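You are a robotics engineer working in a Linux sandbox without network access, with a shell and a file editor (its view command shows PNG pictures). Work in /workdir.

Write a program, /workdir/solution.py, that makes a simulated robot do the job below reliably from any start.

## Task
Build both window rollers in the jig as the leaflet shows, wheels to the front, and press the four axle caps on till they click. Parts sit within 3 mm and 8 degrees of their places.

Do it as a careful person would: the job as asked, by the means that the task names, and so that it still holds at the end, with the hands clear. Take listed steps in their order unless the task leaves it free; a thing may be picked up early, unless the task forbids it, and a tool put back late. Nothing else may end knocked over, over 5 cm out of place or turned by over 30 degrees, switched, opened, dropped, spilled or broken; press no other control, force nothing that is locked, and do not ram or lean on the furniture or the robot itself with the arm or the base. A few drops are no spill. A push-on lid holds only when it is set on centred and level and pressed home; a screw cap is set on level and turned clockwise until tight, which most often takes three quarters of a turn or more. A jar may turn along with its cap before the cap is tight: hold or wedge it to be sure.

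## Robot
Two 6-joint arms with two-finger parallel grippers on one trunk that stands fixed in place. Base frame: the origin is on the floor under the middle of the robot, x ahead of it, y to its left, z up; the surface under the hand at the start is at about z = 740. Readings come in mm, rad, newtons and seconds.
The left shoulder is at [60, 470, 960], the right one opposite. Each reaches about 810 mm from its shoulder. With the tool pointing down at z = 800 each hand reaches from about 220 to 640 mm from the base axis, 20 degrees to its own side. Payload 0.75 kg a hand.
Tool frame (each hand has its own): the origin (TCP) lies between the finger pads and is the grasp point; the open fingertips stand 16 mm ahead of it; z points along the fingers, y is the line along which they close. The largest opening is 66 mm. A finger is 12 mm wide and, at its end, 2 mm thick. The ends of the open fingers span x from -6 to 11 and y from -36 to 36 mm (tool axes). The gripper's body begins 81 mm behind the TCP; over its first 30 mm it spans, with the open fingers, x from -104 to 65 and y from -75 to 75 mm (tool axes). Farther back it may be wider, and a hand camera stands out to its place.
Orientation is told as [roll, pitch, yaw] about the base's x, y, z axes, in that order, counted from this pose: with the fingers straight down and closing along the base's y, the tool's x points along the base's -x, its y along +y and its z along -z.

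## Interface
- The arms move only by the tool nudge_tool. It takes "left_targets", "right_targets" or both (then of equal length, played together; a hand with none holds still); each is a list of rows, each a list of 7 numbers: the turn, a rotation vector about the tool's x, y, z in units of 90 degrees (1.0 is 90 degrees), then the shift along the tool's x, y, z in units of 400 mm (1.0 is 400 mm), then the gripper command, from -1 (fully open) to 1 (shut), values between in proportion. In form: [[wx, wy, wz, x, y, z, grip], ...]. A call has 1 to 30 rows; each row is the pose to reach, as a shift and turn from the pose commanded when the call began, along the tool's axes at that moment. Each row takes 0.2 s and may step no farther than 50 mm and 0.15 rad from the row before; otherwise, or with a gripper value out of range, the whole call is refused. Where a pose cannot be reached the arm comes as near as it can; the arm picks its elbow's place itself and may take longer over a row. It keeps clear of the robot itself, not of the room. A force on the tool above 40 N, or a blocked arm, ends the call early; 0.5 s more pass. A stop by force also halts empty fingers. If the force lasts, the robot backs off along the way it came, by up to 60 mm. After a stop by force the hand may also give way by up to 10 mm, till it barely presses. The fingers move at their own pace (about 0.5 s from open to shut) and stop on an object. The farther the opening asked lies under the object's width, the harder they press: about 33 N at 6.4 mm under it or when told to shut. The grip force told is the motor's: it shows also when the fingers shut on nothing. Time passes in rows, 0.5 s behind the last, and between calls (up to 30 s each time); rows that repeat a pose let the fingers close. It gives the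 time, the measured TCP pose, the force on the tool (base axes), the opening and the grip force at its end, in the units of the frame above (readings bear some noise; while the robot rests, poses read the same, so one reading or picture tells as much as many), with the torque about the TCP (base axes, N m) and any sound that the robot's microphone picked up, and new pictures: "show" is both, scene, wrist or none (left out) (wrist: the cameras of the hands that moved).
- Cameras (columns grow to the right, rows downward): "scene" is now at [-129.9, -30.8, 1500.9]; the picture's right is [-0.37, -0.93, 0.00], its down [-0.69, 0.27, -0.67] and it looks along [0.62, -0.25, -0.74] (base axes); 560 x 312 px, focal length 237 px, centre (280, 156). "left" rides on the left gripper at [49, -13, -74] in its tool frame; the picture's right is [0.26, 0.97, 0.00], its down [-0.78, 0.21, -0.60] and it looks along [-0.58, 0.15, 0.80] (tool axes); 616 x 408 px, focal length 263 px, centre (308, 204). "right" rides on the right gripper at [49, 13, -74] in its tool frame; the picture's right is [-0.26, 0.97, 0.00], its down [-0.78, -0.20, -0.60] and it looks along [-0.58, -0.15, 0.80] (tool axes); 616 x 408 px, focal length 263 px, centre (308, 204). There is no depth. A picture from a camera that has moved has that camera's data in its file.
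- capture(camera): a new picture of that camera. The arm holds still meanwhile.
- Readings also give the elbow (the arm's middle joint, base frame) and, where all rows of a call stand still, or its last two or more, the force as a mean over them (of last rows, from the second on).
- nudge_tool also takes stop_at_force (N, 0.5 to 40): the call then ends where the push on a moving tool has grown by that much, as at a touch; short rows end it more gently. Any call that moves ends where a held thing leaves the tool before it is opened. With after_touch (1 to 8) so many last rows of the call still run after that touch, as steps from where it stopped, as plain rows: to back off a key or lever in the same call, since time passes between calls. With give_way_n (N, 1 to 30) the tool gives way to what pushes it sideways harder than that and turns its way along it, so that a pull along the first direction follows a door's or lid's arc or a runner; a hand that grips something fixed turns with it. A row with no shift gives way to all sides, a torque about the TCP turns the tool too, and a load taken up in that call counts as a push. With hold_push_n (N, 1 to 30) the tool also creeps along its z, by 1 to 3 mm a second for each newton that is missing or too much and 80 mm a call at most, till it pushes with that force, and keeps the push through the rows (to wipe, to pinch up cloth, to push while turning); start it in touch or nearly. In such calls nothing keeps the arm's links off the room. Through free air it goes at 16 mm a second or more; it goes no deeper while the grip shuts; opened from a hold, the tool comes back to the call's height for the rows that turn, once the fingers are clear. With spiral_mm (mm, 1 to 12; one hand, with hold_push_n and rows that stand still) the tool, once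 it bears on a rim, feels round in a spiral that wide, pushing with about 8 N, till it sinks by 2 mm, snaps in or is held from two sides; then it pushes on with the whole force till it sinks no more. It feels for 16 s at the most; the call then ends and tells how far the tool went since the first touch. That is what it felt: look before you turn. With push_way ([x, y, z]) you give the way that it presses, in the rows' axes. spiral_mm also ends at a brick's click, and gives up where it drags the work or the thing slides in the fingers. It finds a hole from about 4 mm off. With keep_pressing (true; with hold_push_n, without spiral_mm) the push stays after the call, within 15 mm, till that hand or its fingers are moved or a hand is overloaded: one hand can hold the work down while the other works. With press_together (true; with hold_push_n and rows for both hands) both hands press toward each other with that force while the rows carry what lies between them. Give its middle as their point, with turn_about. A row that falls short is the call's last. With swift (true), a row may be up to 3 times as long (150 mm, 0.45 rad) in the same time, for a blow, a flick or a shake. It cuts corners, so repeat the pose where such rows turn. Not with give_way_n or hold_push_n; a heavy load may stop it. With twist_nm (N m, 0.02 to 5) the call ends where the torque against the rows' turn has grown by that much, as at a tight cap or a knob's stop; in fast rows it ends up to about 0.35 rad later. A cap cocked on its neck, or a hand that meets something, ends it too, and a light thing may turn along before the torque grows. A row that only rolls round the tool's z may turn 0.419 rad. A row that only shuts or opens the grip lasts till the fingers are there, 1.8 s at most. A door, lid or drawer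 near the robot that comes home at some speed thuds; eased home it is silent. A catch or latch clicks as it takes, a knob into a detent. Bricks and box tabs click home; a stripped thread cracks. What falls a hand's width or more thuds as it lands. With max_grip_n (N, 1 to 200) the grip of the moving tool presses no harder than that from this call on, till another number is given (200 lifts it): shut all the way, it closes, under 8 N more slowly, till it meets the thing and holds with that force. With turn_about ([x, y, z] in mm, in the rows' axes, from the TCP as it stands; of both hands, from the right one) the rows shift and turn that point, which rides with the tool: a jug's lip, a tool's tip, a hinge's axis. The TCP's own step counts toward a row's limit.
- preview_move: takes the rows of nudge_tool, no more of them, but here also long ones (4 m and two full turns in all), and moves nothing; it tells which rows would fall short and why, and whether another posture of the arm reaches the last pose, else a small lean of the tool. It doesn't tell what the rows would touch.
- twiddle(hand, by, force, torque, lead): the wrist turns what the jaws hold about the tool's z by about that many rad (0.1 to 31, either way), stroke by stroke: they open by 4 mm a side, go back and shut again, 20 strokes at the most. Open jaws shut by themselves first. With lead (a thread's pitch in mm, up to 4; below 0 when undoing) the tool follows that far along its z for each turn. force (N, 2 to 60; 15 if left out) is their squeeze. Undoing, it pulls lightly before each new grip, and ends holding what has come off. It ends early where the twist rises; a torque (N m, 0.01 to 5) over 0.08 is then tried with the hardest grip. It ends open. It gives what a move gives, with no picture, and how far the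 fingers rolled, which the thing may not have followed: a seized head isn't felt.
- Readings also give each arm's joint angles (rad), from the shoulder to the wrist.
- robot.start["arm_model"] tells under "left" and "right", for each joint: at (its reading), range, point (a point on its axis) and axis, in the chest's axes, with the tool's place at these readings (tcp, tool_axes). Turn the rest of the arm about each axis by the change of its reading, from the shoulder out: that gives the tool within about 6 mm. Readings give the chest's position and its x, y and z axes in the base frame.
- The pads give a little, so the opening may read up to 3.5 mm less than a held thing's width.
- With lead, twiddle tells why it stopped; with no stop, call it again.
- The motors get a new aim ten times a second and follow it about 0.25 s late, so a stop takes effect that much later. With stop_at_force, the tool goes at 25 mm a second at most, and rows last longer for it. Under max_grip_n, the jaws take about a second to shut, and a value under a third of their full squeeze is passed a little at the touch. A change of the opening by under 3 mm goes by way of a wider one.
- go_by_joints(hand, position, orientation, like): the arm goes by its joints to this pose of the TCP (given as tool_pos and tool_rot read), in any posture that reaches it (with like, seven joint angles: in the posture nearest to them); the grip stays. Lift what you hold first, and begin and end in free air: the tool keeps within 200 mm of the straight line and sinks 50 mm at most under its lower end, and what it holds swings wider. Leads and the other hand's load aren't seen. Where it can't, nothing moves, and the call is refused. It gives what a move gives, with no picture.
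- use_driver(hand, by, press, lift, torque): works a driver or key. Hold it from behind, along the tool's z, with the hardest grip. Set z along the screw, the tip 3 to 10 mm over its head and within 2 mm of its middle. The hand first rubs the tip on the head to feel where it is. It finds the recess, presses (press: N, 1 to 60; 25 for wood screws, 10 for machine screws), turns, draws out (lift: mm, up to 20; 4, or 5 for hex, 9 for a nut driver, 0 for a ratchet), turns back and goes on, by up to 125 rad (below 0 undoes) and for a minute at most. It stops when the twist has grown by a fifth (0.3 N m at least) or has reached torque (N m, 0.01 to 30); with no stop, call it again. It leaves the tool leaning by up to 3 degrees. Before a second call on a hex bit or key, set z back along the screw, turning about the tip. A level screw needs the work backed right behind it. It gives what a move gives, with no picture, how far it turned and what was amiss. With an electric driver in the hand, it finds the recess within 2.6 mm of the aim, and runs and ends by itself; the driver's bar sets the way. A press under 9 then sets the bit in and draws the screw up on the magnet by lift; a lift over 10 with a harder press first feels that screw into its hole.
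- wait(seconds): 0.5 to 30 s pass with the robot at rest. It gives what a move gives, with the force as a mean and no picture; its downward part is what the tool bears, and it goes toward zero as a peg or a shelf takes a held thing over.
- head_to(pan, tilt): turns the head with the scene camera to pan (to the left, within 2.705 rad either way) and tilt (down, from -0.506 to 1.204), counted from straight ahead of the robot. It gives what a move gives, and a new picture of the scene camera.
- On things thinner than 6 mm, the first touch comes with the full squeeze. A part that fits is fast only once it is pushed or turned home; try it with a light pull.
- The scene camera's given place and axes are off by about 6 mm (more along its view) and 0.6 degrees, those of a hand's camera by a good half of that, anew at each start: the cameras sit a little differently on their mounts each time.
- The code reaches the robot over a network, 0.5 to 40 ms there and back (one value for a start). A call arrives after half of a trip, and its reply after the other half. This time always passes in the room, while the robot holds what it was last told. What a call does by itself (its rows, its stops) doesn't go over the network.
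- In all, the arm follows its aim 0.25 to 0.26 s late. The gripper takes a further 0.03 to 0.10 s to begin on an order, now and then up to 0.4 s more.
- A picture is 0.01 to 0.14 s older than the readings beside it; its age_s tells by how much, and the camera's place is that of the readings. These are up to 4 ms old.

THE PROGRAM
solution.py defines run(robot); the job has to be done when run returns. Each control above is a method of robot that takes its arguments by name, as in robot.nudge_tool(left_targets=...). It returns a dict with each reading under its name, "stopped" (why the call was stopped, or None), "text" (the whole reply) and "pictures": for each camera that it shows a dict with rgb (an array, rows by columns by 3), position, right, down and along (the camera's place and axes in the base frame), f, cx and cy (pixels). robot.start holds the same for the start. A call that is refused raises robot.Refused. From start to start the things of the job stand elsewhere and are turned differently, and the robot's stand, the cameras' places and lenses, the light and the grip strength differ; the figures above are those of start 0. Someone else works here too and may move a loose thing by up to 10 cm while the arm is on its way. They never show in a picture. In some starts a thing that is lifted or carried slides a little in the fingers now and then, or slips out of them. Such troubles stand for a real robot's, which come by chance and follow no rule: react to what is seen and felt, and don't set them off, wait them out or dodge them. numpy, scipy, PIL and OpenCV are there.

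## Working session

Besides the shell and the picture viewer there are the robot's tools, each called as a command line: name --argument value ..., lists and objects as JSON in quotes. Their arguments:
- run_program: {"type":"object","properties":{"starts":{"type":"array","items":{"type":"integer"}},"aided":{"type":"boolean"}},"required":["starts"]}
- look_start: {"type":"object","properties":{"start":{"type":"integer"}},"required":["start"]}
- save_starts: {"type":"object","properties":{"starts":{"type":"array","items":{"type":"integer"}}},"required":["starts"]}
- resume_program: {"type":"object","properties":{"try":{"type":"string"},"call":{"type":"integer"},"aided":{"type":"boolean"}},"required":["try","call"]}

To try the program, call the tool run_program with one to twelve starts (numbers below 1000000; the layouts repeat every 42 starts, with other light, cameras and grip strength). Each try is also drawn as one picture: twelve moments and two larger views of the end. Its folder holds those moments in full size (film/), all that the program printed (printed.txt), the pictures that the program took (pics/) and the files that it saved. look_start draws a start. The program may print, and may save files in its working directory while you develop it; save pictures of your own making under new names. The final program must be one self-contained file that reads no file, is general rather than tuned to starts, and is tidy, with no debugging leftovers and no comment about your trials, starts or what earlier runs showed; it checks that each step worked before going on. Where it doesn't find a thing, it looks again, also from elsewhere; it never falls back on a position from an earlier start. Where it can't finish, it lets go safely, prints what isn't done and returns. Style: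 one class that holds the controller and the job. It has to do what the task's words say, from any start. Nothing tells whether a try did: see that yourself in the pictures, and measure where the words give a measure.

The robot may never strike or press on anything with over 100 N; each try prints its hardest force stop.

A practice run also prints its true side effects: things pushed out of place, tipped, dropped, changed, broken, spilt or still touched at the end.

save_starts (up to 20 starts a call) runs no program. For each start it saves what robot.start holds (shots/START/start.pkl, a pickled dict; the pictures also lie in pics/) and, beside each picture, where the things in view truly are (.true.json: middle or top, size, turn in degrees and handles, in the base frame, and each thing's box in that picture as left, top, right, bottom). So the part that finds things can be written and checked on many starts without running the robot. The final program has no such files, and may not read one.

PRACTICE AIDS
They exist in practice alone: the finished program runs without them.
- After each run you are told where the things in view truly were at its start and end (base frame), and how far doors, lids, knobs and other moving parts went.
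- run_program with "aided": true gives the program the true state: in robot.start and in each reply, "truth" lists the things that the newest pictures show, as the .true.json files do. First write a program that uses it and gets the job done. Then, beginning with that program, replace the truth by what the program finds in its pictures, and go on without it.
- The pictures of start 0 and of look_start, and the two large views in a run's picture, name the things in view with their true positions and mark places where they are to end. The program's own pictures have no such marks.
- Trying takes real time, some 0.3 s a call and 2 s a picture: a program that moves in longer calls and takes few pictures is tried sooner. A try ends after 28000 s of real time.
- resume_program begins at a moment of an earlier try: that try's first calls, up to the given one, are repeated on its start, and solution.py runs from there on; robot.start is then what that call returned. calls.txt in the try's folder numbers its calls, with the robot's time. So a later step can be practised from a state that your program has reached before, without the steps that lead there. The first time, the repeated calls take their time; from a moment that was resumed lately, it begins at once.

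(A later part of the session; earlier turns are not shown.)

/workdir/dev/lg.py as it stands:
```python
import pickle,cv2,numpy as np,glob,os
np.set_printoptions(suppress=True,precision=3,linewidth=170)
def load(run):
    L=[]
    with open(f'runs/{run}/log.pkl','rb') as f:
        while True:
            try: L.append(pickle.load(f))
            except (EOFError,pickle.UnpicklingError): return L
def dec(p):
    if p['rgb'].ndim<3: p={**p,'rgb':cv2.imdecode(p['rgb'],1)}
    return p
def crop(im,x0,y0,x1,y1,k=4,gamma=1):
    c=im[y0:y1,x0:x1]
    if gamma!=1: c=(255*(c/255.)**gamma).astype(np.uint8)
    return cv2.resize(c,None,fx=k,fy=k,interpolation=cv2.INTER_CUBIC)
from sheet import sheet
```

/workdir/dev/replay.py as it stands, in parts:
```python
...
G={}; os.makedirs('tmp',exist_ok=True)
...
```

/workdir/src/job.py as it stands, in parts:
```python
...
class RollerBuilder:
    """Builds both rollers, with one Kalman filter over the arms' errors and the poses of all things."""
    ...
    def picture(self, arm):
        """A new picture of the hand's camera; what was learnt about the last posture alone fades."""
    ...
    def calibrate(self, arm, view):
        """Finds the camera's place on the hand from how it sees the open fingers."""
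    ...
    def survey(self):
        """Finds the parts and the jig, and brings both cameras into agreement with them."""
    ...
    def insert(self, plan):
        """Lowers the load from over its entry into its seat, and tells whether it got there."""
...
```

run_program --starts '[211,223,226,242,222,238,210,215,243,224,214,219]'

```text
start 211: the program ran to its end; ended at 1055 s after 537 calls; force stops 0; side effects: none; picture: runs/018_start211/film.png
truly, at the start (base frame, mm): roller housing middle [485.0, 193.0, 753.0], turned 96.0 degrees; red spacer middle [673.0, 309.0, 745.0], turned 75.0 degrees; gold cover plate middle [526.0, -192.0, 749.0], turned 65.0 degrees; nylon wheel middle [423.0, 334.0, 745.0], turned 101.0 degrees; nylon wheel middle [346.0, 134.0, 745.0], turned 86.0 degrees; roller housing middle [341.0, 23.0, 753.0], turned -80.0 degrees; red spacer middle [262.0, 306.0, 745.0], turned 109.0 degrees; gold cover plate middle [435.0, -98.0, 749.0], turned 91.0 degrees; nylon wheel middle [428.0, 232.0, 745.0], turned 84.0 degrees; nylon wheel middle [346.0, 204.0, 745.0], turned 126.0 degrees; black axle cap middle [301.0, -73.0, 746.0], turned 75.0 degrees; black axle cap middle [379.0, -217.0, 746.0], turned 82.0 degrees; black axle cap middle [317.0, -155.0, 746.0], turned 89.0 degrees; clear filter housing middle [440.0, 404.0, 802.0], turned 90.0 degrees; clear filter housing middle [388.0, 489.0, 802.0], turned 90.0 degrees; swan neck spout middle [300.0, 477.0, 810.0], turned -90.0 degrees
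truly, at the end (base frame, mm): roller housing middle [518.0, 45.0, 769.0], turned -90.0 degrees; gold cover plate middle [451.0, 45.0, 780.0], turned -90.0 degrees; nylon wheel middle [511.0, 76.0, 765.0], turned -38.0 degrees; roller housing middle [451.0, 45.0, 769.0], turned -90.0 degrees; red spacer middle [515.0, 45.0, 765.0], turned -90.0 degrees; gold cover plate middle [519.0, 45.0, 780.0], turned -90.0 degrees; nylon wheel middle [444.0, 76.0, 765.0], turned -64.0 degrees; nylon wheel middle [443.0, 14.0, 765.0], turned -8.0 degrees; black axle cap middle [444.0, 76.0, 780.0], turned -92.0 degrees; black axle cap middle [511.0, 76.0, 780.0], turned 106.0 degrees; clear filter housing middle [388.0, 489.0, 802.0], turned 90.0 degrees; swan neck spout middle [300.0, 477.0, 810.0], turned -90.0 degrees; clear filter housing middle [440.0, 404.0, 802.0], turned 90.0 degrees; clear filter housing middle [515.0, 472.0, 802.0], turned 90.0 degrees; grey inlet elbow middle [313.0, 617.0, 755.0], turned -75.0 degrees; red flow knob middle [386.0, 599.0, 750.0], turned -90.0 degrees
That did not work: the spacer slipped out
Both rollers are built.

start 223: the program ran to its end; ended at 1182 s after 590 calls; force stops 0; side effects: none; picture: runs/018_start223/film.png
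truly, at the start (base frame, mm): roller housing middle [433.0, -79.0, 753.0], turned 40.0 degrees; red spacer middle [443.0, -191.0, 745.0], turned -97.0 degrees; gold cover plate middle [610.0, -326.0, 749.0], turned 87.0 degrees; nylon wheel middle [502.0, 192.0, 745.0], turned 104.0 degrees; nylon wheel middle [451.0, 22.0, 745.0], turned 77.0 degrees; roller housing middle [579.0, 93.0, 753.0], turned 146.0 degrees; red spacer middle [475.0, 123.0, 745.0], turned 23.0 degrees; gold cover plate middle [515.0, -259.0, 749.0], turned 91.0 degrees; nylon wheel middle [413.0, 150.0, 745.0], turned 78.0 degrees; nylon wheel middle [377.0, 40.0, 745.0], turned 168.0 degrees; black axle cap middle [371.0, -178.0, 746.0], turned 64.0 degrees; black axle cap middle [447.0, -247.0, 746.0], turned 100.0 degrees; black axle cap middle [463.0, -285.0, 746.0], turned 113.0 degrees; black axle cap middle [465.0, -320.0, 746.0], turned -170.0 degrees; swan neck spout middle [400.0, 327.0, 810.0], turned -90.0 degrees; clear filter housing middle [540.0, 254.0, 802.0], turned 90.0 degrees
truly, at the end (base frame, mm): gold cover plate middle [618.0, -105.0, 780.0], turned -90.0 degrees; red spacer middle [616.0, -105.0, 765.0], turned -90.0 degrees; gold cover plate middle [551.0, -105.0, 780.0], turned -90.0 degrees; swan neck spout middle [400.0, 327.0, 810.0], turned -90.0 degrees; grey inlet elbow middle [413.0, 467.0, 755.0], turned -75.0 degrees; clear filter housing middle [488.0, 339.0, 802.0], turned 90.0 degrees; orange sealing ring middle [411.0, 580.0, 743.0], turned 90.0 degrees; red flow knob middle [486.0, 449.0, 750.0], turned -90.0 degrees; orange sealing ring middle [411.0, 672.0, 743.0], turned 90.0 degrees; clear filter housing middle [540.0, 254.0, 802.0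], turned 90.0 degrees; water filter base middle [595.0, 510.0, 767.0], turned -90.0 degrees; clear filter housing middle [615.0, 322.0, 802.0], turned 90.0 degrees; orange sealing ring middle [411.0, 764.0, 743.0], turned 90.0 degrees; white cartridge middle [590.0, 695.0, 790.0], turned 90.0 degrees; black cartridge middle [505.0, 775.0, 790.0], turned 90.0 degrees
That did not work: the housing does not sit right
Both rollers are built.

start 226: the program ran to its end; ended at 778 s after 378 calls; force stops 0; side effects: none; picture: runs/018_start226/film.png
truly, at the start (base frame, mm): roller housing middle [636.0, 184.0, 753.0], turned -90.0 degrees; red spacer middle [428.0, 166.0, 745.0], turned 4.0 degrees; gold cover plate middle [573.0, -142.0, 749.0], turned -131.0 degrees; nylon wheel middle [483.0, 257.0, 745.0], turned 91.0 degrees; nylon wheel middle [394.0, 46.0, 745.0], turned 65.0 degrees; roller housing middle [551.0, 167.0, 753.0], turned -56.0 degrees; red spacer middle [451.0, -112.0, 745.0], turned -6.0 degrees; gold cover plate middle [461.0, 15.0, 749.0], turned -98.0 degrees; nylon wheel middle [398.0, 281.0, 745.0], turned 73.0 degrees; nylon wheel middle [473.0, 133.0, 745.0], turned 6.0 degrees; black axle cap middle [398.0, -104.0, 746.0], turned 88.0 degrees; black axle cap middle [477.0, -264.0, 746.0], turned -86.0 degrees; black axle cap middle [375.0, -144.0, 746.0], turned 71.0 degrees; black axle cap middle [462.0, -223.0, 746.0], turned 60.0 degrees; clear filter housing middle [540.0, 354.0, 802.0], turned 90.0 degrees; swan neck spout middle [400.0, 427.0, 810.0], turned -90.0 degrees
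truly, at the end (base frame, mm): roller housing middle [619.0, -4.0, 769.0], turned -90.0 degrees; red spacer middle [616.0, -4.0, 765.0], turned -89.0 degrees; gold cover plate middle [573.0, -142.0, 749.0], turned -131.0 degrees; nylon wheel middle [612.0, 27.0, 765.0], turned -31.0 degrees; nylon wheel middle [544.0, -35.0, 765.0], turned 50.0 degrees; roller housing middle [551.0, -4.0, 769.0], turned -90.0 degrees; red spacer middle [548.0, -4.0, 765.0], turned 90.0 degrees; gold cover plate middle [461.0, 15.0, 749.0], turned -98.0 degrees; nylon wheel middle [545.0, 27.0, 765.0], turned -82.0 degrees; nylon wheel middle [612.0, -35.0, 765.0], turned -39.0 degrees; black axle cap middle [398.0, -104.0, 746.0], turned 88.0 degrees; black axle cap middle [477.0, -264.0, 746.0], turned -86.0 degrees; black axle cap middle [375.0, -144.0, 746.0], turned 71.0 degrees; black axle cap middle [462.0, -223.0, 746.0], turned 60.0 degrees; swan neck spout middle [400.0, 427.0, 810.0], turned -90.0 degrees; clear filter housing middle [488.0, 439.0, 802.0], turned 90.0 degrees
That did not work: the left arm was stopped: out of reach
That did not work: the spacer does not sit right
That did not work: no way to take a spacer
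That did not work: no way to take a spacer
That did not work: no way to take a spacer
That did not work: no way to take a spacer
That did not work: no way to take a spacer
That did not work: no way to take a spacer
That did not work: no way to take a spacer
That did not work: no way to take a spacer
Not done: 1 of the spacers, and all that comes after them in the leaflet

start 242: the program did not end by itself; ended at 41 s after 15 calls; force stops 0; side effects: none; picture: runs/018_start242/film.png
truly, at the start (base frame, mm): roller housing middle [415.0, 44.0, 753.0], turned 15.0 degrees; red spacer middle [490.0, 268.0, 745.0], turned 70.0 degrees; gold cover plate middle [601.0, -223.0, 749.0], turned 20.0 degrees; nylon wheel middle [534.0, 133.0, 745.0], turned 60.0 degrees; nylon wheel middle [590.0, 138.0, 745.0], turned -114.0 degrees; roller housing middle [411.0, -64.0, 753.0], turned -2.0 degrees; red spacer middle [491.0, -17.0, 745.0], turned -160.0 degrees; gold cover plate middle [372.0, -213.0, 749.0], turned -92.0 degrees; nylon wheel middle [382.0, 200.0, 745.0], turned 102.0 degrees; nylon wheel middle [433.0, 178.0, 745.0], turned 76.0 degrees; black axle cap middle [566.0, -152.0, 746.0], turned 104.0 degrees; black axle cap middle [470.0, -154.0, 746.0], turned 63.0 degrees; black axle cap middle [525.0, -130.0, 746.0], turned 78.0 degrees; black axle cap middle [479.0, -260.0, 746.0], turned 61.0 degrees; clear filter housing middle [540.0, 354.0, 802.0], turned 90.0 degrees; swan neck spout middle [400.0, 427.0, 810.0], turned -90.0 degrees
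truly, at the end (base frame, mm): roller housing middle [415.0, 44.0, 753.0], turned 15.0 degrees; red spacer middle [490.0, 268.0, 745.0], turned 70.0 degrees; gold cover plate middle [601.0, -223.0, 749.0], turned 20.0 degrees; nylon wheel middle [534.0, 133.0, 745.0], turned 60.0 degrees; nylon wheel middle [590.0, 138.0, 745.0], turned -114.0 degrees; roller housing middle [411.0, -64.0, 753.0], turned -2.0 degrees; red spacer middle [491.0, -17.0, 745.0], turned -160.0 degrees; gold cover plate middle [372.0, -213.0, 749.0], turned -92.0 degrees; nylon wheel middle [382.0, 200.0, 745.0], turned 102.0 degrees; nylon wheel middle [433.0, 178.0, 745.0], turned 76.0 degrees; clear filter housing middle [540.0, 354.0, 802.0], turned 90.0 degrees; clear filter housing middle [615.0, 422.0, 802.0], turned 90.0 degrees; clear filter housing middle [488.0, 439.0, 802.0], turned 90.0 degrees; swan neck spout middle [400.0, 427.0, 810.0], turned -90.0 degrees; filter leaflet middle [757.0, 610.0, 883.0], turned -90.0 degrees; red flow knob middle [486.0, 549.0, 750.0], turned -90.0 degrees

start 222: the program ran to its end; ended at 766 s after 376 calls; force stops 0; side effects: none; picture: runs/018_start222/film.png
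truly, at the start (base frame, mm): roller housing middle [640.0, 311.0, 753.0], turned 16.0 degrees; red spacer middle [543.0, -192.0, 745.0], turned 51.0 degrees; gold cover plate middle [605.0, -152.0, 749.0], turned 77.0 degrees; nylon wheel middle [504.0, 281.0, 745.0], turned 96.0 degrees; nylon wheel middle [428.0, 105.0, 745.0], turned -136.0 degrees; roller housing middle [426.0, 366.0, 753.0], turned 51.0 degrees; red spacer middle [555.0, 171.0, 745.0], turned -90.0 degrees; gold cover plate middle [431.0, -16.0, 749.0], turned 86.0 degrees; nylon wheel middle [491.0, 189.0, 745.0], turned 52.0 degrees; nylon wheel middle [405.0, 205.0, 745.0], turned 111.0 degrees; black axle cap middle [485.0, -133.0, 746.0], turned 66.0 degrees; black axle cap middle [474.0, -84.0, 746.0], turned 118.0 degrees; black axle cap middle [398.0, -163.0, 746.0], turned 65.0 degrees; clear filter housing middle [540.0, 404.0, 802.0], turned 90.0 degrees; clear filter housing middle [488.0, 489.0, 802.0], turned 90.0 degrees; swan neck spout middle [400.0, 477.0, 810.0], turned -90.0 degrees
truly, at the end (base frame, mm): roller housing middle [623.0, 45.0, 774.0], turned -98.0 degrees; red spacer middle [620.0, 45.0, 770.0], turned 82.0 degrees; gold cover plate middle [605.0, -152.0, 749.0], turned 77.0 degrees; nylon wheel middle [621.0, 77.0, 768.0], turned -92.0 degrees; nylon wheel middle [612.0, 15.0, 770.0], turned 145.0 degrees; roller housing middle [551.0, 45.0, 769.0], turned -90.0 degrees; red spacer middle [547.0, 45.0, 765.0], turned -90.0 degrees; gold cover plate middle [431.0, -16.0, 749.0], turned 86.0 degrees; nylon wheel middle [544.0, 76.0, 765.0], turned -172.0 degrees; nylon wheel middle [543.0, 15.0, 765.0], turned -44.0 degrees; black axle cap middle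 [485.0, -133.0, 746.0], turned 66.0 degrees; black axle cap middle [474.0, -84.0, 746.0], turned 118.0 degrees; black axle cap middle [398.0, -163.0, 746.0], turned 65.0 degrees; swan neck spout middle [400.0, 477.0, 810.0], turned -90.0 degrees; clear filter housing middle [488.0, 489.0, 802.0], turned 90.0 degrees; clear filter housing middle [540.0, 404.0, 802.0], turned 90.0 degrees
That did not work: the housing does not sit right
That did not work: the spacer does not sit right
That did not work: the fingers did not get down to the spacer
That did not work: no way to take a spacer
That did not work: no way to take a spacer
That did not work: no way to take a spacer
That did not work: no way to take a spacer
That did not work: no way to take a spacer
That did not work: no way to take a spacer
That did not work: no way to take a spacer
That did not work: no way to take a spacer
Not done: 1 of the spacers, and all that comes after them in the leaflet

start 238: the program ran to its end; ended at 1091 s after 550 calls; force stops 0; side effects: none; picture: runs/018_start238/film.png
truly, at the start (base frame, mm): roller housing middle [683.0, 237.0, 753.0], turned 150.0 degrees; red spacer middle [468.0, -304.0, 745.0], turned 7.0 degrees; gold cover plate middle [637.0, -250.0, 749.0], turned -106.0 degrees; nylon wheel middle [560.0, 116.0, 745.0], turned 52.0 degrees; nylon wheel middle [482.0, 99.0, 745.0], turned 85.0 degrees; roller housing middle [438.0, 12.0, 753.0], turned 33.0 degrees; red spacer middle [464.0, -125.0, 745.0], turned 98.0 degrees; gold cover plate middle [573.0, -264.0, 749.0], turned -93.0 degrees; nylon wheel middle [435.0, 180.0, 745.0], turned 65.0 degrees; nylon wheel middle [523.0, 174.0, 745.0], turned -43.0 degrees;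 black axle cap middle [562.0, -169.0, 746.0], turned 76.0 degrees; black axle cap middle [489.0, -197.0, 746.0], turned 86.0 degrees; black axle cap middle [394.0, -100.0, 746.0], turned 65.0 degrees; black axle cap middle [418.0, -273.0, 746.0], turned -5.0 degrees; clear filter housing middle [540.0, 304.0, 802.0], turned 90.0 degrees; swan neck spout middle [400.0, 377.0, 810.0], turned -90.0 degrees
truly, at the end (base frame, mm): roller housing middle [618.0, -55.0, 769.0], turned -90.0 degrees; gold cover plate middle [550.0, -55.0, 780.0], turned -90.0 degrees; nylon wheel middle [544.0, -86.0, 765.0], turned 8.0 degrees; roller housing middle [551.0, -55.0, 769.0], turned -90.0 degrees; red spacer middle [615.0, -55.0, 765.0], turned 87.0 degrees; gold cover plate middle [619.0, -55.0, 780.0], turned -90.0 degrees; nylon wheel middle [544.0, -24.0, 765.0], turned -38.0 degrees; nylon wheel middle [611.0, -24.0, 765.0], turned 60.0 degrees; black axle cap middle [544.0, -86.0, 780.0], turned -49.0 degrees; black axle cap middle [611.0, -86.0, 780.0], turned 139.0 degrees; swan neck spout middle [400.0, 377.0, 810.0], turned -90.0 degrees; clear filter housing middle [488.0, 389.0, 802.0], turned 90.0 degrees; grey inlet elbow middle [413.0, 517.0, 755.0], turned -75.0 degrees; red flow knob middle [486.0, 499.0, 750.0], turned -90.0 degrees; orange sealing ring middle [411.0, 630.0, 743.0], turned 90.0 degrees; clear filter housing middle [540.0, 304.0, 802.0], turned 90.0 degrees
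Both rollers are built.

start 210: the program ran to its end; ended at 1049 s after 539 calls; force stops 0; side effects: none; picture: runs/018_start210/film.png
truly, at the start (base frame, mm): roller housing middle [560.0, 159.0, 753.0], turned -117.0 degrees; red spacer middle [480.0, 243.0, 745.0], turned -6.0 degrees; gold cover plate middle [599.0, -188.0, 749.0], turned 179.0 degrees; nylon wheel middle [475.0, 175.0, 745.0], turned 117.0 degrees; nylon wheel middle [462.0, 102.0, 745.0], turned 110.0 degrees; roller housing middle [416.0, -158.0, 753.0], turned -168.0 degrees; red spacer middle [457.0, -83.0, 745.0], turned 147.0 degrees; gold cover plate middle [537.0, -284.0, 749.0], turned 76.0 degrees; nylon wheel middle [398.0, 170.0, 745.0], turned 69.0 degrees; nylon wheel middle [402.0, -26.0, 745.0], turned 38.0 degrees; black axle cap middle [451.0, -223.0, 746.0], turned 100.0 degrees; black axle cap middle [453.0, -262.0, 746.0], turned 66.0 degrees; black axle cap middle [482.0, -217.0, 746.0], turned 78.0 degrees; black axle cap middle [398.0, -213.0, 746.0], turned -55.0 degrees; clear filter housing middle [540.0, 304.0, 802.0], turned 90.0 degrees; swan neck spout middle [400.0, 377.0, 810.0], turned -90.0 degrees
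truly, at the end (base frame, mm): red spacer middle [616.0, -55.0, 765.0], turned -90.0 degrees; gold cover plate middle [618.0, -55.0, 780.0], turned -90.0 degrees; roller housing middle [551.0, -55.0, 769.0], turned -90.0 degrees; red spacer middle [548.0, -55.0, 765.0], turned 90.0 degrees; gold cover plate middle [551.0, -54.0, 780.0], turned -90.0 degrees; nylon wheel middle [543.0, -24.0, 765.0], turned 171.0 degrees; nylon wheel middle [543.0, -86.0, 765.0], turned 22.0 degrees; black axle cap middle [544.0, -86.0, 780.0], turned -49.0 degrees; black axle cap middle [544.0, -24.0, 780.0], turned -129.0 degrees; black axle cap middle [612.0, -24.0, 780.0], turned 165.0 degrees; black axle cap middle [612.0, -86.0, 780.0], turned 156.0 degrees; swan neck spout middle [400.0, 377.0, 810.0], turned -90.0 degrees; clear filter housing middle [488.0, 389.0, 802.0], turned 90.0 degrees; grey inlet elbow middle [413.0, 517.0, 755.0], turned -75.0 degrees; red flow knob middle [486.0, 499.0, 750.0], turned -90.0 degrees; orange sealing ring middle [411.0, 630.0, 743.0], turned 90.0 degrees
Both rollers are built.

start 215: the program ran to its end; ended at 1006 s after 500 calls; force stops 0; side effects: none; picture: runs/018_start215/film.png
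truly, at the start (base frame, mm): roller housing middle [561.0, 222.0, 753.0], turned -94.0 degrees; red spacer middle [444.0, 181.0, 745.0], turned 63.0 degrees; gold cover plate middle [575.0, -192.0, 749.0], turned -70.0 degrees; nylon wheel middle [426.0, 276.0, 745.0], turned 60.0 degrees; nylon wheel middle [386.0, 52.0, 745.0], turned -14.0 degrees; roller housing middle [506.0, 181.0, 753.0], turned -92.0 degrees; red spacer middle [493.0, -131.0, 745.0], turned -33.0 degrees; gold cover plate middle [393.0, -51.0, 749.0], turned 137.0 degrees; nylon wheel middle [353.0, 234.0, 745.0], turned -57.0 degrees; nylon wheel middle [341.0, 172.0, 745.0], turned 60.0 degrees; black axle cap middle [421.0, -150.0, 746.0], turned 96.0 degrees; black axle cap middle [397.0, -259.0, 746.0], turned 118.0 degrees; black axle cap middle [342.0, -133.0, 746.0], turned 176.0 degrees; black axle cap middle [425.0, -196.0, 746.0], turned 102.0 degrees; clear filter housing middle [490.0, 354.0, 802.0], turned 90.0 degrees; clear filter housing middle [438.0, 439.0, 802.0], turned 90.0 degrees
truly, at the end (base frame, mm): roller housing middle [568.0, -5.0, 769.0], turned -90.0 degrees; red spacer middle [497.0, -5.0, 765.0], turned -90.0 degrees; gold cover plate middle [568.0, -5.0, 780.0], turned -90.0 degrees; nylon wheel middle [562.0, 26.0, 765.0], turned -64.0 degrees; nylon wheel middle [561.0, -36.0, 765.0], turned -30.0 degrees; roller housing middle [501.0, -5.0, 769.0], turned -90.0 degrees; red spacer middle [565.0, -5.0, 765.0], turned 89.0 degrees; gold cover plate middle [500.0, -4.0, 780.0], turned -90.0 degrees; nylon wheel middle [494.0, 27.0, 765.0], turned 86.0 degrees; nylon wheel middle [493.0, -36.0, 765.0], turned -159.0 degrees; black axle cap middle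 [494.0, 26.0, 780.0], turned -92.0 degrees; black axle cap middle [494.0, -36.0, 780.0], turned -50.0 degrees; black axle cap middle [561.0, -36.0, 780.0], turned -109.0 degrees; swan neck spout middle [350.0, 427.0, 810.0], turned -90.0 degrees; clear filter housing middle [438.0, 439.0, 802.0], turned 90.0 degrees; grey inlet elbow middle [363.0, 567.0, 755.0], turned -75.0 degrees
Both rollers are built.

start 243: the program ran to its end; ended at 1043 s after 533 calls; force stops 0; side effects: none; picture: runs/018_start243/film.png
truly, at the start (base frame, mm): roller housing middle [502.0, 282.0, 753.0], turned -66.0 degrees; red spacer middle [419.0, -5.0, 745.0], turned 17.0 degrees; gold cover plate middle [577.0, -56.0, 749.0], turned 113.0 degrees; nylon wheel middle [481.0, 391.0, 745.0], turned 77.0 degrees; nylon wheel middle [338.0, 189.0, 745.0], turned 13.0 degrees; roller housing middle [344.0, 87.0, 753.0], turned 63.0 degrees; red spacer middle [448.0, -106.0, 745.0], turned -179.0 degrees; gold cover plate middle [505.0, -94.0, 749.0], turned -84.0 degrees; nylon wheel middle [417.0, 293.0, 745.0], turned 75.0 degrees; nylon wheel middle [389.0, 230.0, 745.0], turned 93.0 degrees; black axle cap middle [422.0, 72.0, 746.0], turned -75.0 degrees; black axle cap middle [372.0, -25.0, 746.0], turned 61.0 degrees; black axle cap middle [335.0, -68.0, 746.0], turned 69.0 degrees; black axle cap middle [366.0, -142.0, 746.0], turned 105.0 degrees; clear filter housing middle [490.0, 455.0, 802.0], turned 90.0 degrees; clear filter housing middle [438.0, 540.0, 802.0], turned 90.0 degrees
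truly, at the end (base frame, mm): roller housing middle [501.0, 96.0, 769.0], turned -90.0 degrees; gold cover plate middle [569.0, 95.0, 780.0], turned -90.0 degrees; nylon wheel middle [494.0, 126.0, 765.0], turned 0.0 degrees; nylon wheel middle [494.0, 64.0, 765.0], turned -113.0 degrees; roller housing middle [569.0, 96.0, 769.0], turned -90.0 degrees; gold cover plate middle [501.0, 95.0, 780.0], turned -90.0 degrees; nylon wheel middle [561.0, 126.0, 765.0], turned -55.0 degrees; nylon wheel middle [562.0, 64.0, 765.0], turned -56.0 degrees; black axle cap middle [494.0, 127.0, 780.0], turned -60.0 degrees; black axle cap middle [494.0, 65.0, 780.0], turned 76.0 degrees; black axle cap middle [562.0, 65.0, 780.0], turned 135.0 degrees; swan neck spout middle [350.0, 527.0, 810.0], turned -90.0 degrees; clear filter housing middle [438.0, 540.0, 802.0], turned 90.0 degrees; clear filter housing middle [490.0, 455.0, 802.0], turned 90.0 degrees; clear filter housing middle [565.0, 523.0, 802.0], turned 90.0 degrees; grey inlet elbow middle [363.0, 667.0, 755.0], turned -75.0 degrees
truly, parts that move: light switch rocker turns from -7 (shut) to 7 (open) degrees: 7 at the start, 7 to 7 on the way, 7 at the end
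That did not work: the wheel is not in the fingers
That did not work: a wheel is not where it was seen
That did not work: the right arm was stopped: stopped in row 10 (right hand): the held thing left the tool; the commanded pose is now the measured one
Both rollers are built.

start 224: the program ran to its end; ended at 823 s after 428 calls; force stops 0; side effects: none; picture: runs/018_start224/film.png
truly, at the start (base frame, mm): roller housing middle [501.0, 88.0, 753.0], turned -100.0 degrees; red spacer middle [296.0, -222.0, 745.0], turned -80.0 degrees; gold cover plate middle [373.0, -161.0, 749.0], turned 83.0 degrees; nylon wheel middle [391.0, 154.0, 745.0], turned 86.0 degrees; nylon wheel middle [362.0, 90.0, 745.0], turned 115.0 degrees; roller housing middle [434.0, 54.0, 753.0], turned 80.0 degrees; red spacer middle [289.0, -154.0, 745.0], turned -10.0 degrees; gold cover plate middle [303.0, -34.0, 749.0], turned 24.0 degrees; nylon wheel middle [307.0, 116.0, 745.0], turned 115.0 degrees; nylon wheel middle [300.0, 54.0, 745.0], turned 88.0 degrees; black axle cap middle [496.0, -306.0, 746.0], turned 116.0 degrees; black axle cap middle [431.0, -258.0, 746.0], turned 80.0 degrees; black axle cap middle [394.0, -281.0, 746.0], turned 75.0 degrees; black axle cap middle [362.0, -362.0, 746.0], turned 178.0 degrees; clear filter housing middle [440.0, 254.0, 802.0], turned 90.0 degrees; clear filter housing middle [388.0, 339.0, 802.0], turned 90.0 degrees
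truly, at the end (base frame, mm): roller housing middle [519.0, -105.0, 769.0], turned -90.0 degrees; gold cover plate middle [451.0, -105.0, 780.0], turned -90.0 degrees; nylon wheel middle [511.0, -136.0, 765.0], turned 104.0 degrees; nylon wheel middle [443.0, -74.0, 765.0], turned 170.0 degrees; roller housing middle [451.0, -105.0, 769.0], turned -90.0 degrees; gold cover plate middle [519.0, -105.0, 780.0], turned -90.0 degrees; nylon wheel middle [511.0, -74.0, 765.0], turned 87.0 degrees; nylon wheel middle [444.0, -136.0, 765.0], turned -149.0 degrees; black axle cap middle [444.0, -74.0, 780.0], turned 160.0 degrees; black axle cap middle [444.0, -136.0, 780.0], turned 96.0 degrees; black axle cap middle [511.0, -74.0, 780.0], turned -121.0 degrees; black axle cap middle [512.0, -136.0, 780.0], turned 44.0 degrees; clear filter housing middle [388.0, 339.0, 802.0], turned 90.0 degrees; grey inlet elbow middle [313.0, 467.0, 755.0], turned -75.0 degrees; swan neck spout middle [300.0, 327.0, 810.0], turned -90.0 degrees; red flow knob middle [386.0, 449.0, 750.0], turned -90.0 degrees
Both rollers are built.

start 214: the program ran to its end; ended at 999 s after 498 calls; force stops 0; side effects: none; picture: runs/018_start214/film.png
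truly, at the start (base frame, mm): roller housing middle [632.0, 228.0, 753.0], turned 112.0 degrees; red spacer middle [286.0, -69.0, 745.0], turned -103.0 degrees; gold cover plate middle [370.0, -67.0, 749.0], turned 75.0 degrees; nylon wheel middle [413.0, 190.0, 745.0], turned 88.0 degrees; nylon wheel middle [358.0, 44.0, 745.0], turned 69.0 degrees; roller housing middle [471.0, 97.0, 753.0], turned 2.0 degrees; red spacer middle [311.0, -118.0, 745.0], turned 7.0 degrees; gold cover plate middle [462.0, -253.0, 749.0], turned 93.0 degrees; nylon wheel middle [358.0, 179.0, 745.0], turned 68.0 degrees; nylon wheel middle [304.0, 64.0, 745.0], turned 100.0 degrees; black axle cap middle [268.0, -128.0, 746.0], turned 71.0 degrees; black axle cap middle [372.0, -183.0, 746.0], turned 81.0 degrees; black axle cap middle [306.0, -191.0, 746.0], turned 117.0 degrees; black axle cap middle [332.0, -289.0, 746.0], turned 38.0 degrees; clear filter housing middle [440.0, 304.0, 802.0], turned 90.0 degrees; clear filter housing middle [388.0, 389.0, 802.0], turned 90.0 degrees
truly, at the end (base frame, mm): roller housing middle [519.0, -55.0, 769.0], turned -90.0 degrees; red spacer middle [447.0, -55.0, 765.0], turned 91.0 degrees; gold cover plate middle [450.0, -55.0, 780.0], turned -90.0 degrees; nylon wheel middle [444.0, -86.0, 765.0], turned -61.0 degrees; nylon wheel middle [512.0, -86.0, 765.0], turned 54.0 degrees; roller housing middle [451.0, -55.0, 769.0], turned -90.0 degrees; red spacer middle [515.0, -55.0, 765.0], turned 90.0 degrees; gold cover plate middle [519.0, -54.0, 780.0], turned -90.0 degrees; nylon wheel middle [512.0, -24.0, 765.0], turned -82.0 degrees; nylon wheel middle [444.0, -24.0, 765.0], turned -35.0 degrees; black axle cap middle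 [444.0, -86.0, 780.0], turned -154.0 degrees; black axle cap middle [444.0, -24.0, 780.0], turned -129.0 degrees; black axle cap middle [512.0, -86.0, 780.0], turned -123.0 degrees; black axle cap middle [512.0, -24.0, 780.0], turned -171.0 degrees; clear filter housing middle [388.0, 389.0, 802.0], turned 90.0 degrees; swan neck spout middle [300.0, 377.0, 810.0], turned -90.0 degrees
That did not work: the wheel is not in the fingers
Both rollers are built.

start 219: the program did not end by itself; ended at 59 s after 20 calls; force stops 0; side effects: none; picture: runs/018_start219/film.png
truly, at the start (base frame, mm): roller housing middle [527.0, 135.0, 753.0], turned 28.0 degrees; red spacer middle [461.0, -203.0, 745.0], turned 75.0 degrees; gold cover plate middle [525.0, -353.0, 749.0], turned -168.0 degrees; nylon wheel middle [439.0, 152.0, 745.0], turned 89.0 degrees; nylon wheel middle [427.0, 98.0, 745.0], turned 85.0 degrees; roller housing middle [386.0, 9.0, 753.0], turned 176.0 degrees; red spacer middle [325.0, -317.0, 745.0], turned -111.0 degrees; gold cover plate middle [365.0, -166.0, 749.0], turned 109.0 degrees; nylon wheel middle [424.0, 204.0, 745.0], turned -110.0 degrees; nylon wheel middle [504.0, 23.0, 745.0], turned 74.0 degrees; black axle cap middle [442.0, -263.0, 746.0], turned 118.0 degrees; black axle cap middle [544.0, -278.0, 746.0], turned -161.0 degrees; black axle cap middle [486.0, -252.0, 746.0], turned 72.0 degrees; black axle cap middle [346.0, -373.0, 746.0], turned 77.0 degrees; clear filter housing middle [490.0, 254.0, 802.0], turned 90.0 degrees; swan neck spout middle [350.0, 327.0, 810.0], turned -90.0 degrees
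truly, at the end (base frame, mm): roller housing middle [527.0, 135.0, 753.0], turned 28.0 degrees; red spacer middle [461.0, -203.0, 745.0], turned 75.0 degrees; gold cover plate middle [525.0, -353.0, 749.0], turned -168.0 degrees; nylon wheel middle [439.0, 152.0, 745.0], turned 89.0 degrees; nylon wheel middle [427.0, 98.0, 745.0], turned 85.0 degrees; roller housing middle [386.0, 9.0, 753.0], turned 176.0 degrees; red spacer middle [325.0, -317.0, 745.0], turned -111.0 degrees; gold cover plate middle [365.0, -166.0, 749.0], turned 109.0 degrees; nylon wheel middle [424.0, 204.0, 745.0], turned -110.0 degrees; nylon wheel middle [504.0, 23.0, 745.0], turned 74.0 degrees; black axle cap middle [442.0, -263.0, 746.0], turned 118.0 degrees; black axle cap middle [346.0, -373.0, 746.0], turned 77.0 degrees; swan neck spout middle [350.0, 327.0, 810.0], turned -90.0 degrees; grey inlet elbow middle [363.0, 467.0, 755.0], turned -75.0 degrees; clear filter housing middle [438.0, 339.0, 802.0], turned 90.0 degrees; red flow knob middle [436.0, 449.0, 750.0], turned -90.0 degrees
```

```bash
cd /workdir; for s in 242 219; do echo == $s; tail -5 runs/018_start$s/printed.txt; head -20 runs/018_start$s/hang.txt; tail -4 runs/018_start$s/trace.txt | cut -c1-200; tail -2 runs/018_start$s/calls.txt | cut -c1-200; done
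```

```text
== 242
  11   look l n 10
  12   fly left [-0.47  0.53  1.13 -0.12  1.34 -2.55] err [ 2 -2  0 -2  5  1]
  13   look l ho=0.77/0.3/2 ho=0.74/1.0/1 n 10
  14   fly left [-0.18  0.66  0.97 -0.25  1.22 -2.48] err [ 4 -1  7 -1 -8 13]
14 40.7 s nudge_tool
15 41.4 s nudge_tool
== 219
  16    fly left [ 0.   -0.29  1.97  0.    1.45 -2.  ] err [-4 -6  8  1 -7  0]
  17   fly right [0.78 0.74 0.76 0.05 1.73 0.52] err [-2  1 -3  1  3 -2]
  18   look r fi*=0.93/1.0/2 ho!0.47/0.7/12 ho=0.67/0.7/3 n 11
  19   fly right [0.81 0.54 1.13 0.04 1.67 0.51] err [ 1 -1 -1 -3 -3 -2]
19 58.2 s nudge_tool
20 58.9 s nudge_tool
```

```bash
cd /workdir && cat /sys/fs/cgroup/memory.events /sys/fs/cgroup/memory.max /sys/fs/cgroup/memory.peak 2>&1 | tr '\n' ' '; free -m; dmesg 2>/dev/null | tail -5; cat dev/replay.py; cat src/vision.py
```

```text
cat: /sys/fs/cgroup/memory.events: No such file or directory cat: /sys/fs/cgroup/memory.max: No such file or directory cat: /sys/fs/cgroup/memory.peak: No such file or directory                total        used        free      shared  buff/cache   available
Mem:            3984         361        3336          13         518        3622
Swap:              0           0           0
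"""replay.py RUN...: the survey's estimation on logged pictures"""
import sys,os,time; sys.path.insert(0,'dev')
from lg import *
from types import SimpleNamespace
G={}; os.makedirs('tmp',exist_ok=True)
src=''.join(open(f'src/{f}.py').read() for f in('kin','shapes','vision','find','plan','job'))+open('dev/hooks.py').read().replace("'trace.txt'","'tmp/trace%d.txt'"%os.getpid())
exec(compile(src,'sol','exec'),G); globals().update({k:v for k,v in G.items() if not k.startswith('__')})
KIND={'roller housing':'housing','gold cover plate':'plate','red spacer':'spacer','nylon wheel':'wheel','black axle cap':'cap'}
ALL=pickle.load(open('dev/all.pkl','rb'))
def report(s,things):
    things=sorted(things,key=lambda t:t[0]!='jig')
    jig=flat(*ALL[s%42][0],740.); fix=jig@np.linalg.inv(things[0][1]); out=[]
    truth=[(KIND[t['name']],flat(*t['centre'][:2],740.,np.radians(t['yaw']))) for t in ALL[s%42][1] if t['name'] in KIND]
    P=[];Q=[];bad=[]
    for k,p in things[1:]:
        p=fix@p; d=[np.linalg.norm(t[:2,3]-p[:2,3])+1e3*(k_!=k) for k_,t in truth]; j=int(np.argmin(d))
        dy=np.degrees(yaw_of(np.linalg.inv(truth[j][1])@p)); per=360/KINDS[k].turns; dy=(dy+per/2)%per-per/2
        if d[j]>15 or (KINDS[k].turns<3 and abs(dy)>6): bad.append('%s d%.0f y%.0f'%(k,d[j],dy))
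        else: out.append(d[j]); bad+=['(%s %.0f)'%(k,d[j])]*int(d[j]>4)
    return 'n %d err mean %.1f max %.1f'%(len(things)-1,np.mean(out),np.max(out))+' jig '+str((things[0][1]-jig)[:2,3].round(1))+' %.1f '%np.degrees(yaw_of(things[0][1]))+' '.join(bad)
if __name__=='__main__':
  for run in [a for a in sys.argv[1:] if a[0]!='-']:
    L=load(run); s=int(run.split('start')[1])
    if '-l' in sys.argv:
        o=[o for n,k,o in L if n=='survey'][0]; print(run,report(s,o['things'])); continue
    pics=[{**o,'pictures':{h:dec(p) for h,p in o['pictures'].items()}} for n,k,o in L[1:] if o.get('pictures')]
    f=open(f'tmp/log.pkl','wb'); os.makedirs('runs/rp_'+run,exist_ok=True); f=open(f'runs/rp_{run}/log.pkl','wb')
    rb=SimpleNamespace(start=L[0][2],_put=lambda n,k,o: pickle.dump((n,k,o),f)); b=RollerBuilder(rb); t0=time.process_time()
    b.sync=b.drive=lambda *a,**k:None
    def look_at(arm,point,d):
        if not pics or arm.name not in pics[0]['pictures']: return None
        b.reading=pics.pop(0); G['_N'][0]+=1; rb._put('pic',{},b.reading); v=b.picture(arm); arm.calibrated or b.calibrate(arm,v); return v
    b.look_at=look_at; G['_say'](run); G['_N'][0]=0
    b.arms[0].parked=True; pics+=[pics[6]]*run.startswith('015')
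    try: b.survey(); print(run,report(s,[(t.kind,t.pose) for t in b.things]),'cpu %.0f'%(time.process_time()-t0))
    except Mishap as e: print(run,e)
    f.close()
  os.replace('tmp/trace%d.txt'%os.getpid(),'tmp/trace.txt')


def outline(shape, eye):
    """Edge points, their directions and strand numbers, with the sides of round parts as seen from the eye."""
    points, tangents, strands = [shape.points], [shape.tangents], [shape.strands]
    for x, y, radius, low, high in shape.tubes:
        way = eye[:2] - (x, y)
        spread = np.arccos(min(1.0, radius / max(np.hypot(*way), 1e-6)))
        z = np.linspace(low + 0.5, high - 0.5, max(2, round((high - low) / 3) * 3))
        for angle in np.arctan2(way[1], way[0]) + np.array([spread, -spread]):
            points.append(np.c_[0 * z + x + radius * np.cos(angle), 0 * z + y + radius * np.sin(angle), z])
            tangents.append(np.tile([0.0, 0.0, 1.0], (len(z), 1)))
            strands.append(np.full(len(z), strands[-1][-1] + 1))
    return np.vstack(points), np.vstack(tangents), np.concatenate(strands)


def covered(shape, eye, points, grow):
    """Which points lie behind the shape, grown by so much, when seen from the eye."""
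    rays = points - eye
    rays[np.abs(rays) < 1e-9] = 1e-9
    a, b = (shape.boxes[:, :1] - grow - eye) / rays, (shape.boxes[:, 1:] + grow - eye) / rays
    enter, leave = np.minimum(a, b).max(2), np.maximum(a, b).min(2)
    hidden = ((enter < leave) & (enter < 1) & (leave > 0)).any(0)
    for x, y, radius, low, high in shape.posts:
        way = eye[:2] - (x, y)
        square, middle = (rays[:, :2] ** 2).sum(1), rays[:, :2] @ way
        root = np.sqrt(np.maximum(middle ** 2 - square * (way @ way - (radius + grow) ** 2), 0))
        a, b = (low - grow - eye[2]) / rays[:, 2], (high + grow - eye[2]) / rays[:, 2]
        enter = np.maximum((-middle - root) / square, np.minimum(a, b))
        leave = np.minimum((-middle + root) / square, np.maximum(a, b))
        hidden |= (enter < leave) & (enter < 1) & (leave > 0)
    return hidden


def prepare(picture):
    """A picture with what the matching needs: its smoothed light and a coarse and a fine field of edge directions."""
    log = np.log(picture['rgb'].astype(np.float32) + 20)
    view = SimpleNamespace(rgb=picture['rgb'], f=picture['f'], light=cv2.GaussianBlur(np.exp(log), (0, 0), 0.5), fields=[],
                           centre=np.array([picture['cx'], picture['cy']]) - 0.5, size=np.array(log.shape[1::-1]))
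    for blur, floor in ((1.4, 0.018), (0.7, 0.035)):
        smooth = cv2.GaussianBlur(log, (0, 0), blur)
        slope = (cv2.Scharr(smooth, -1, 1, 0) + 1j * cv2.Scharr(smooth, -1, 0, 1)) / 32
        view.fields.append((slope ** 2).sum(2) / ((np.abs(slope) ** 2).sum(2) + floor ** 2))
    return view


def project(view, points):
    return view.f * points[..., :2] / np.maximum(points[..., 2:], 1.0) + view.centre


def pixel_slopes(view, points, origin):
    """How the pixels of points (camera axes) move with a shift and a turn about the origin."""
    lens = np.zeros((len(points), 2, 3))
    lens[:, 0, 0] = lens[:, 1, 1] = 1
    lens[:, :, 2] = -points[:, :2] / points[:, 2:]
    lens *= (view.f / points[:, 2])[:, None, None]
    return np.concatenate([lens, np.cross((points - origin)[:, None], lens)], 2)


def lookup(image, pixels):
    column = np.clip(pixels[..., 0] + 0.5, 0, image.shape[1] - 1).astype(int)
    return image[np.clip(pixels[..., 1] + 0.5, 0, image.shape[0] - 1).astype(int), column]


def visible_edges(view, shape, pose, others=(), gap=2.0, masked=True):
    """The edges that a shape at this pose (camera axes) would show, about gap pixels apart."""
    eye = -pose[:3, :3].T @ pose[:3, 3]
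    own, tangents, strands = outline(shape, eye)
    points, tangents = apply(pose, own), tangents @ pose[:3, :3].T
    pixels = project(view, points)
    along = project(view, points + 0.1 * tangents) - pixels
    length = np.linalg.norm(along, axis=1) + 1e-9
    keep = np.diff(np.floor(np.cumsum(np.minimum(10 * length / gap, 1))), prepend=0) > 0
    keep &= (points[:, 2] > 20) & (length * points[:, 2] > 0.025 * view.f)
    keep[keep] = ~covered(shape, eye, own[keep], -0.12)
    total = keep.sum()
    if masked:
        keep &= (pixels > 3).all(1) & (pixels < view.size - 4).all(1) & ~lookup(view.mask, pixels)
    for other, place in others:
        back = np.linalg.inv(place)
        keep[keep] = ~covered(other, back[:3, 3], apply(back, points[keep]), -0.12)
    return SimpleNamespace(points=points[keep], tangents=tangents[keep], pixels=pixels[keep], strands=strands[keep],
                           normals=along[keep, ::-1] * [-1, 1] / length[keep, None], count=keep.sum(),
                           share=keep.sum() / max(total, 1), gap=gap)


def merged(sets, origin):
    """One see-through shape made of several sets of visible edges."""
    shape = new_shape()
    shape.boxes = np.zeros((0, 2, 3))
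    shape.points = np.vstack([edges.points for edges in sets]) - origin
    shape.tangents = np.vstack([edges.tangents for edges in sets])
    shape.strands = np.concatenate([edges.strands + 100 * k for k, edges in enumerate(sets)])
    return shape


def agreement(field, edges, shifts=np.zeros((1, 2))):
    """How well the picture's edges run along the model's, from 0 to 1, at each shift; long ones count less a pixel."""
    weights = np.maximum(np.bincount(edges.strands)[edges.strands] * edges.gap, 30) ** -0.5
    wanted = weights * (edges.normals[:, 0] - 1j * edges.normals[:, 1]) ** 2
    return (lookup(field, edges.pixels + shifts[:, None]) @ wanted).real / max(weights.sum(), 1e-9)


def nearest_edges(view, edges, reach):
    """For each model point the distance along its normal to an edge in the picture, and that edge's strength."""
    steps = np.arange(-reach - 1, reach + 1.01, 0.25)
    spots = (edges.pixels[:, None] + edges.normals[:, None] * steps[:, None]).astype(np.float32)
    profile = cv2.remap(view.light, spots, None, cv2.INTER_CUBIC, borderMode=cv2.BORDER_REPLICATE)
    slope, steps = (profile[:, 4:] - profile[:, :-4]) / profile.mean(1, keepdims=True), steps[2:-2]
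    pooled, count = slope.copy(), np.ones(len(slope))
    same = (np.diff(edges.strands) == 0) & (np.linalg.norm(np.diff(edges.pixels, axis=0), axis=1) < 8)
    pooled[1:] += slope[:-1] * same[:, None, None]
    pooled[:-1] += slope[1:] * same[:, None, None]
    count[1:] += same
    count[:-1] += same
    strength = np.linalg.norm(pooled, axis=2) / count[:, None]
    before, at, after = strength[:, :-2], strength[:, 1:-1], strength[:, 2:]
    peaks = np.where((at >= after) & (at > before), at, 0)
    best = np.arange(len(at)), (np.sqrt(peaks) * np.exp(-(steps[1:-1] / reach) ** 2)).argmax(1)
    fine = 0.125 * (before - after)[best] / np.minimum((before - 2 * at + after)[best], -1e-6)
    return steps[1:-1][best[1]] + np.clip(fine, -0.25, 0.25), peaks[best]


def refine(view, shape, pose, spread, twist, others=(), masked=True):
    """Draws the shape onto the picture's edges; pose and spread are what was expected (camera axes)."""
    weight = np.linalg.inv(spread)
    for reach in (4, 3, 2, 1.5, 1.5):
        place = shifted(pose, twist)
        edges = visible_edges(view, shape, place, others, masked=masked)
        if edges.count < 12:
            return None
        gaps, strength = nearest_edges(view, edges, reach)
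        slopes = np.einsum('ni,nij->nj', edges.normals, pixel_slopes(view, edges.points, place[:3, 3]))
        base = np.clip((strength - 0.015) / 0.1, 0, 1) * 12 / np.sqrt(len(gaps)) / 0.3 ** 2 / 4
        step = np.zeros(6)
        for scale in (0.6, 0.4, 0.3):
            trust = base / (1 + ((gaps - slopes @ step) / (scale * reach)) ** 2)
            gained = slopes.T @ (slopes * trust[:, None])
            step = np.linalg.solve(gained + weight, slopes.T @ (trust * gaps) - weight @ twist)
        twist = twist + step
    edges = visible_edges(view, shape, shifted(pose, twist), others, masked=masked)
    return SimpleNamespace(twist=twist, pose=shifted(pose, twist), spread=np.linalg.inv(gained + weight), edges=edges,
                           score=agreement(view.fields[1], edges)[0], surprise=np.sqrt(twist @ weight @ twist))


def match(view, shape, pose, spread, others=(), masked=True, tries=2):
    """Searches for a shape wherever the spread of its pose lets it be, and returns the best fit."""
    edges = visible_edges(view, shape, pose, others, 4.0, masked)
    if edges.count < 8 or edges.share < 0.2:
        return None
    slopes = pixel_slopes(view, edges.points, pose[:3, 3])
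    mean = slopes.mean(0)
    cloud = mean @ spread @ mean.T + 0.5 * np.eye(2)
    reach = min(3.2 * np.sqrt(np.linalg.eigvalsh(cloud)[1]), 130)
    shifts = np.mgrid[-reach:reach:2, -reach:reach:2].reshape(2, -1).T
    odds = np.einsum('ni,ij,nj->n', shifts, np.linalg.inv(cloud), shifts)
    shifts, odds = shifts[odds < 11], odds[odds < 11]
    steer = spread @ mean.T @ np.linalg.inv(cloud)
    root = np.linalg.cholesky(spread - steer @ mean @ spread + 1e-12 * np.eye(6))
    bends = np.einsum('ni,nij->nj', edges.normals, slopes - mean) @ root / np.sqrt(len(slopes))
    _, sizes, modes = np.linalg.svd(bends, full_matrices=False)
    counts = [min(int(2.5 * size / 1.5), most) for size, most in zip(sizes, (6, 2))]
    found = []
    for a in range(-counts[0], counts[0] + 1):
        for b in range(-counts[1], counts[1] + 1):
            amount = np.array([a, b]) * 2.5 / (np.array(counts) + 0.5)
            twist = root @ (amount @ modes[:2])
            trial = visible_edges(view, shape, shifted(pose, twist), others, max(4.0, len(slopes) / 30), masked)
            scores = agreement(view.fields[0], trial, shifts) - 0.004 * (odds + amount @ amount)
            best = np.argsort(-scores)[:40]
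            near = (shifts[best, None] + np.mgrid[-1:2, -1:2].reshape(2, -1).T).reshape(-1, 2)
            scores = np.repeat(scores[best], 9) + 2 * agreement(view.fields[1], trial, near)
            found.append((scores.max(), twist + steer @ near[scores.argmax()]))
    found.sort(key=lambda item: -item[0])
    fits = [refine(view, shape, pose, spread, twist, others, masked) for _, twist in found[:tries]]
    return max(filter(None, fits), key=lambda fit: fit.score, default=None)


def bias(shape, pose):
    """The spread by which blur and light falsify a fit, however many edges it has: most along the line of sight."""
    spread = np.diag(np.repeat([0.12, 0.001 + 0.2 / shape.radius], 3) ** 2)
    sight = pose[:3, 3] * (0.005 + np.linalg.norm(pose[:3, 3]) / 1000 / shape.radius)
    spread[:3, :3] += np.outer(sight, sight)
    return spread


def finger_corners(width):
    """Corners of two convex pieces of each finger, in tool axes."""
    tip = [(-1.4, 0, 16.2), (8.5, 0, 16.2), (-1.4, 2, 16.2), (8.5, 2, 16.2)]
    waist = [(-16.3, 3.4, -26), (17.3, 3.4, -26), (-16.3, 20, -26), (17.3, 20, -26)]
    root = [(-27, 2.5, -56), (27, 2.5, -56), (-27, 26, -56), (27, 26, -56)]
    pieces = np.array([tip + waist, waist + root]) + [0, width / 2, 0]
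    return np.concatenate([pieces, pieces * [1, -1, 1]])


def finger_mask(view, mount, width):
    mask = np.zeros(view.rgb.shape[:2], np.uint8)
    for piece in finger_corners(width):
        pixels = project(view, apply(np.linalg.inv(mount), piece))
        cv2.fillConvexPoly(mask, cv2.convexHull(np.clip(pixels, -4000, 4000).round().astype(np.int32)), 1)
    return cv2.dilate(mask, np.ones((5, 5))) > 0
```

```bash
cd /workdir && cat > dev/mem.py <<'E'
import sys,resource,tracemalloc
sys.path.insert(0,'dev')
print('start',resource.getrusage(0).ru_maxrss//1024)
from replay import *
import replay
print('loaded',resource.getrusage(0).ru_maxrss//1024)
for name in ('match','relief','patches','prepare'):
    def w(f,name):
        def g(*a,**k):
            r0=resource.getrusage(0).ru_maxrss; r=f(*a,**k); r1=resource.getrusage(0).ru_maxrss
            if r1>r0+5000: print(name,r0//1024,r1//1024)
            return r
        return g
    G[name]=w(G[name],name)
for run in sys.argv[1:]:
    L=load(run)
    pics=[{**o,'pictures':{h:dec(p) for h,p in o['pictures'].items()}} for n,k,o in L[1:40] if o.get('pictures')]
    rb=SimpleNamespace(start=L[0][2],_put=lambda n,k,o: 0); b=RollerBuilder(rb); del L
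    b.sync=b.drive=lambda *a,**k:None
    def look_at(arm,point,d):
        if not pics or arm.name not in pics[0]['pictures']: return None
        b.reading=pics.pop(0); v=b.picture(arm); arm.calibrated or b.calibrate(arm,v); return v
    b.look_at=look_at; b.arms[0].parked=True
    try: b.survey()
    except Mishap as e: print(e)
    print(run,resource.getrusage(0).ru_maxrss//1024)
E
python3 dev/mem.py 018_start242 018_start219; /usr/bin/time -f %MKB python3 dev/flytest.py 2 2>&1 || python3 -c "
import subprocess,resource
subprocess.run('python3 dev/flytest.py 2',shell=True); print(resource.getrusage(resource.RUSAGE_CHILDREN).ru_maxrss//1024)"
```

```text
start 12
loaded 105
prepare 111 149
the jig could not be measured
018_start242 888
the jig could not be measured
018_start219 888
bash: line 187: /usr/bin/time: No such file or directory
2 12s z [88 88 98] tilt [ 0  0 52] hoL120/15~:5.0 hoR140/36:2.5 spL90/15~:7.5 spR140/43:5.9 plR180/15~:6.8 plR111/46:5.2
236
```

```bash
cd /workdir && for s in 211 223 226 222 243 214; do echo "== $s"; grep -h MISHAP runs/018_start$s/trace.txt | cut -c1-110 | head -3; done; for s in 211 223 238 210 215 243 224 214; do grep PLAN runs/018_start$s/trace.txt | tail -1 | sed 's/.*clock//'; done
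```

```text
== 211
 257  MISHAP place the spacer slipped out
== 223
 127  MISHAP place the housing does not sit right
== 226
 297      MISHAP glide the left arm was stopped: out of reach
 345  MISHAP place the spacer does not sit right
 348  MISHAP plan no way to take a spacer
== 222
  90  MISHAP place the housing does not sit right
 313  MISHAP place the spacer does not sit right
 338  MISHAP pick the fingers did not get down to the spacer
== 243
 149  MISHAP pick the wheel is not in the fingers
 155   MISHAP confirm a wheel is not where it was seen
 315     MISHAP glide the right arm was stopped: stopped in row 10 (right hand): the held thing left the tool;
== 214
 112  MISHAP pick the wheel is not in the fingers
 997.8 cpu 151
 1121.0 cpu 146
 1024.2 cpu 125
 996.1 cpu 129
 950.5 cpu 138
 988.9 cpu 148
 765.9 cpu 108
 938.2 cpu 153
```

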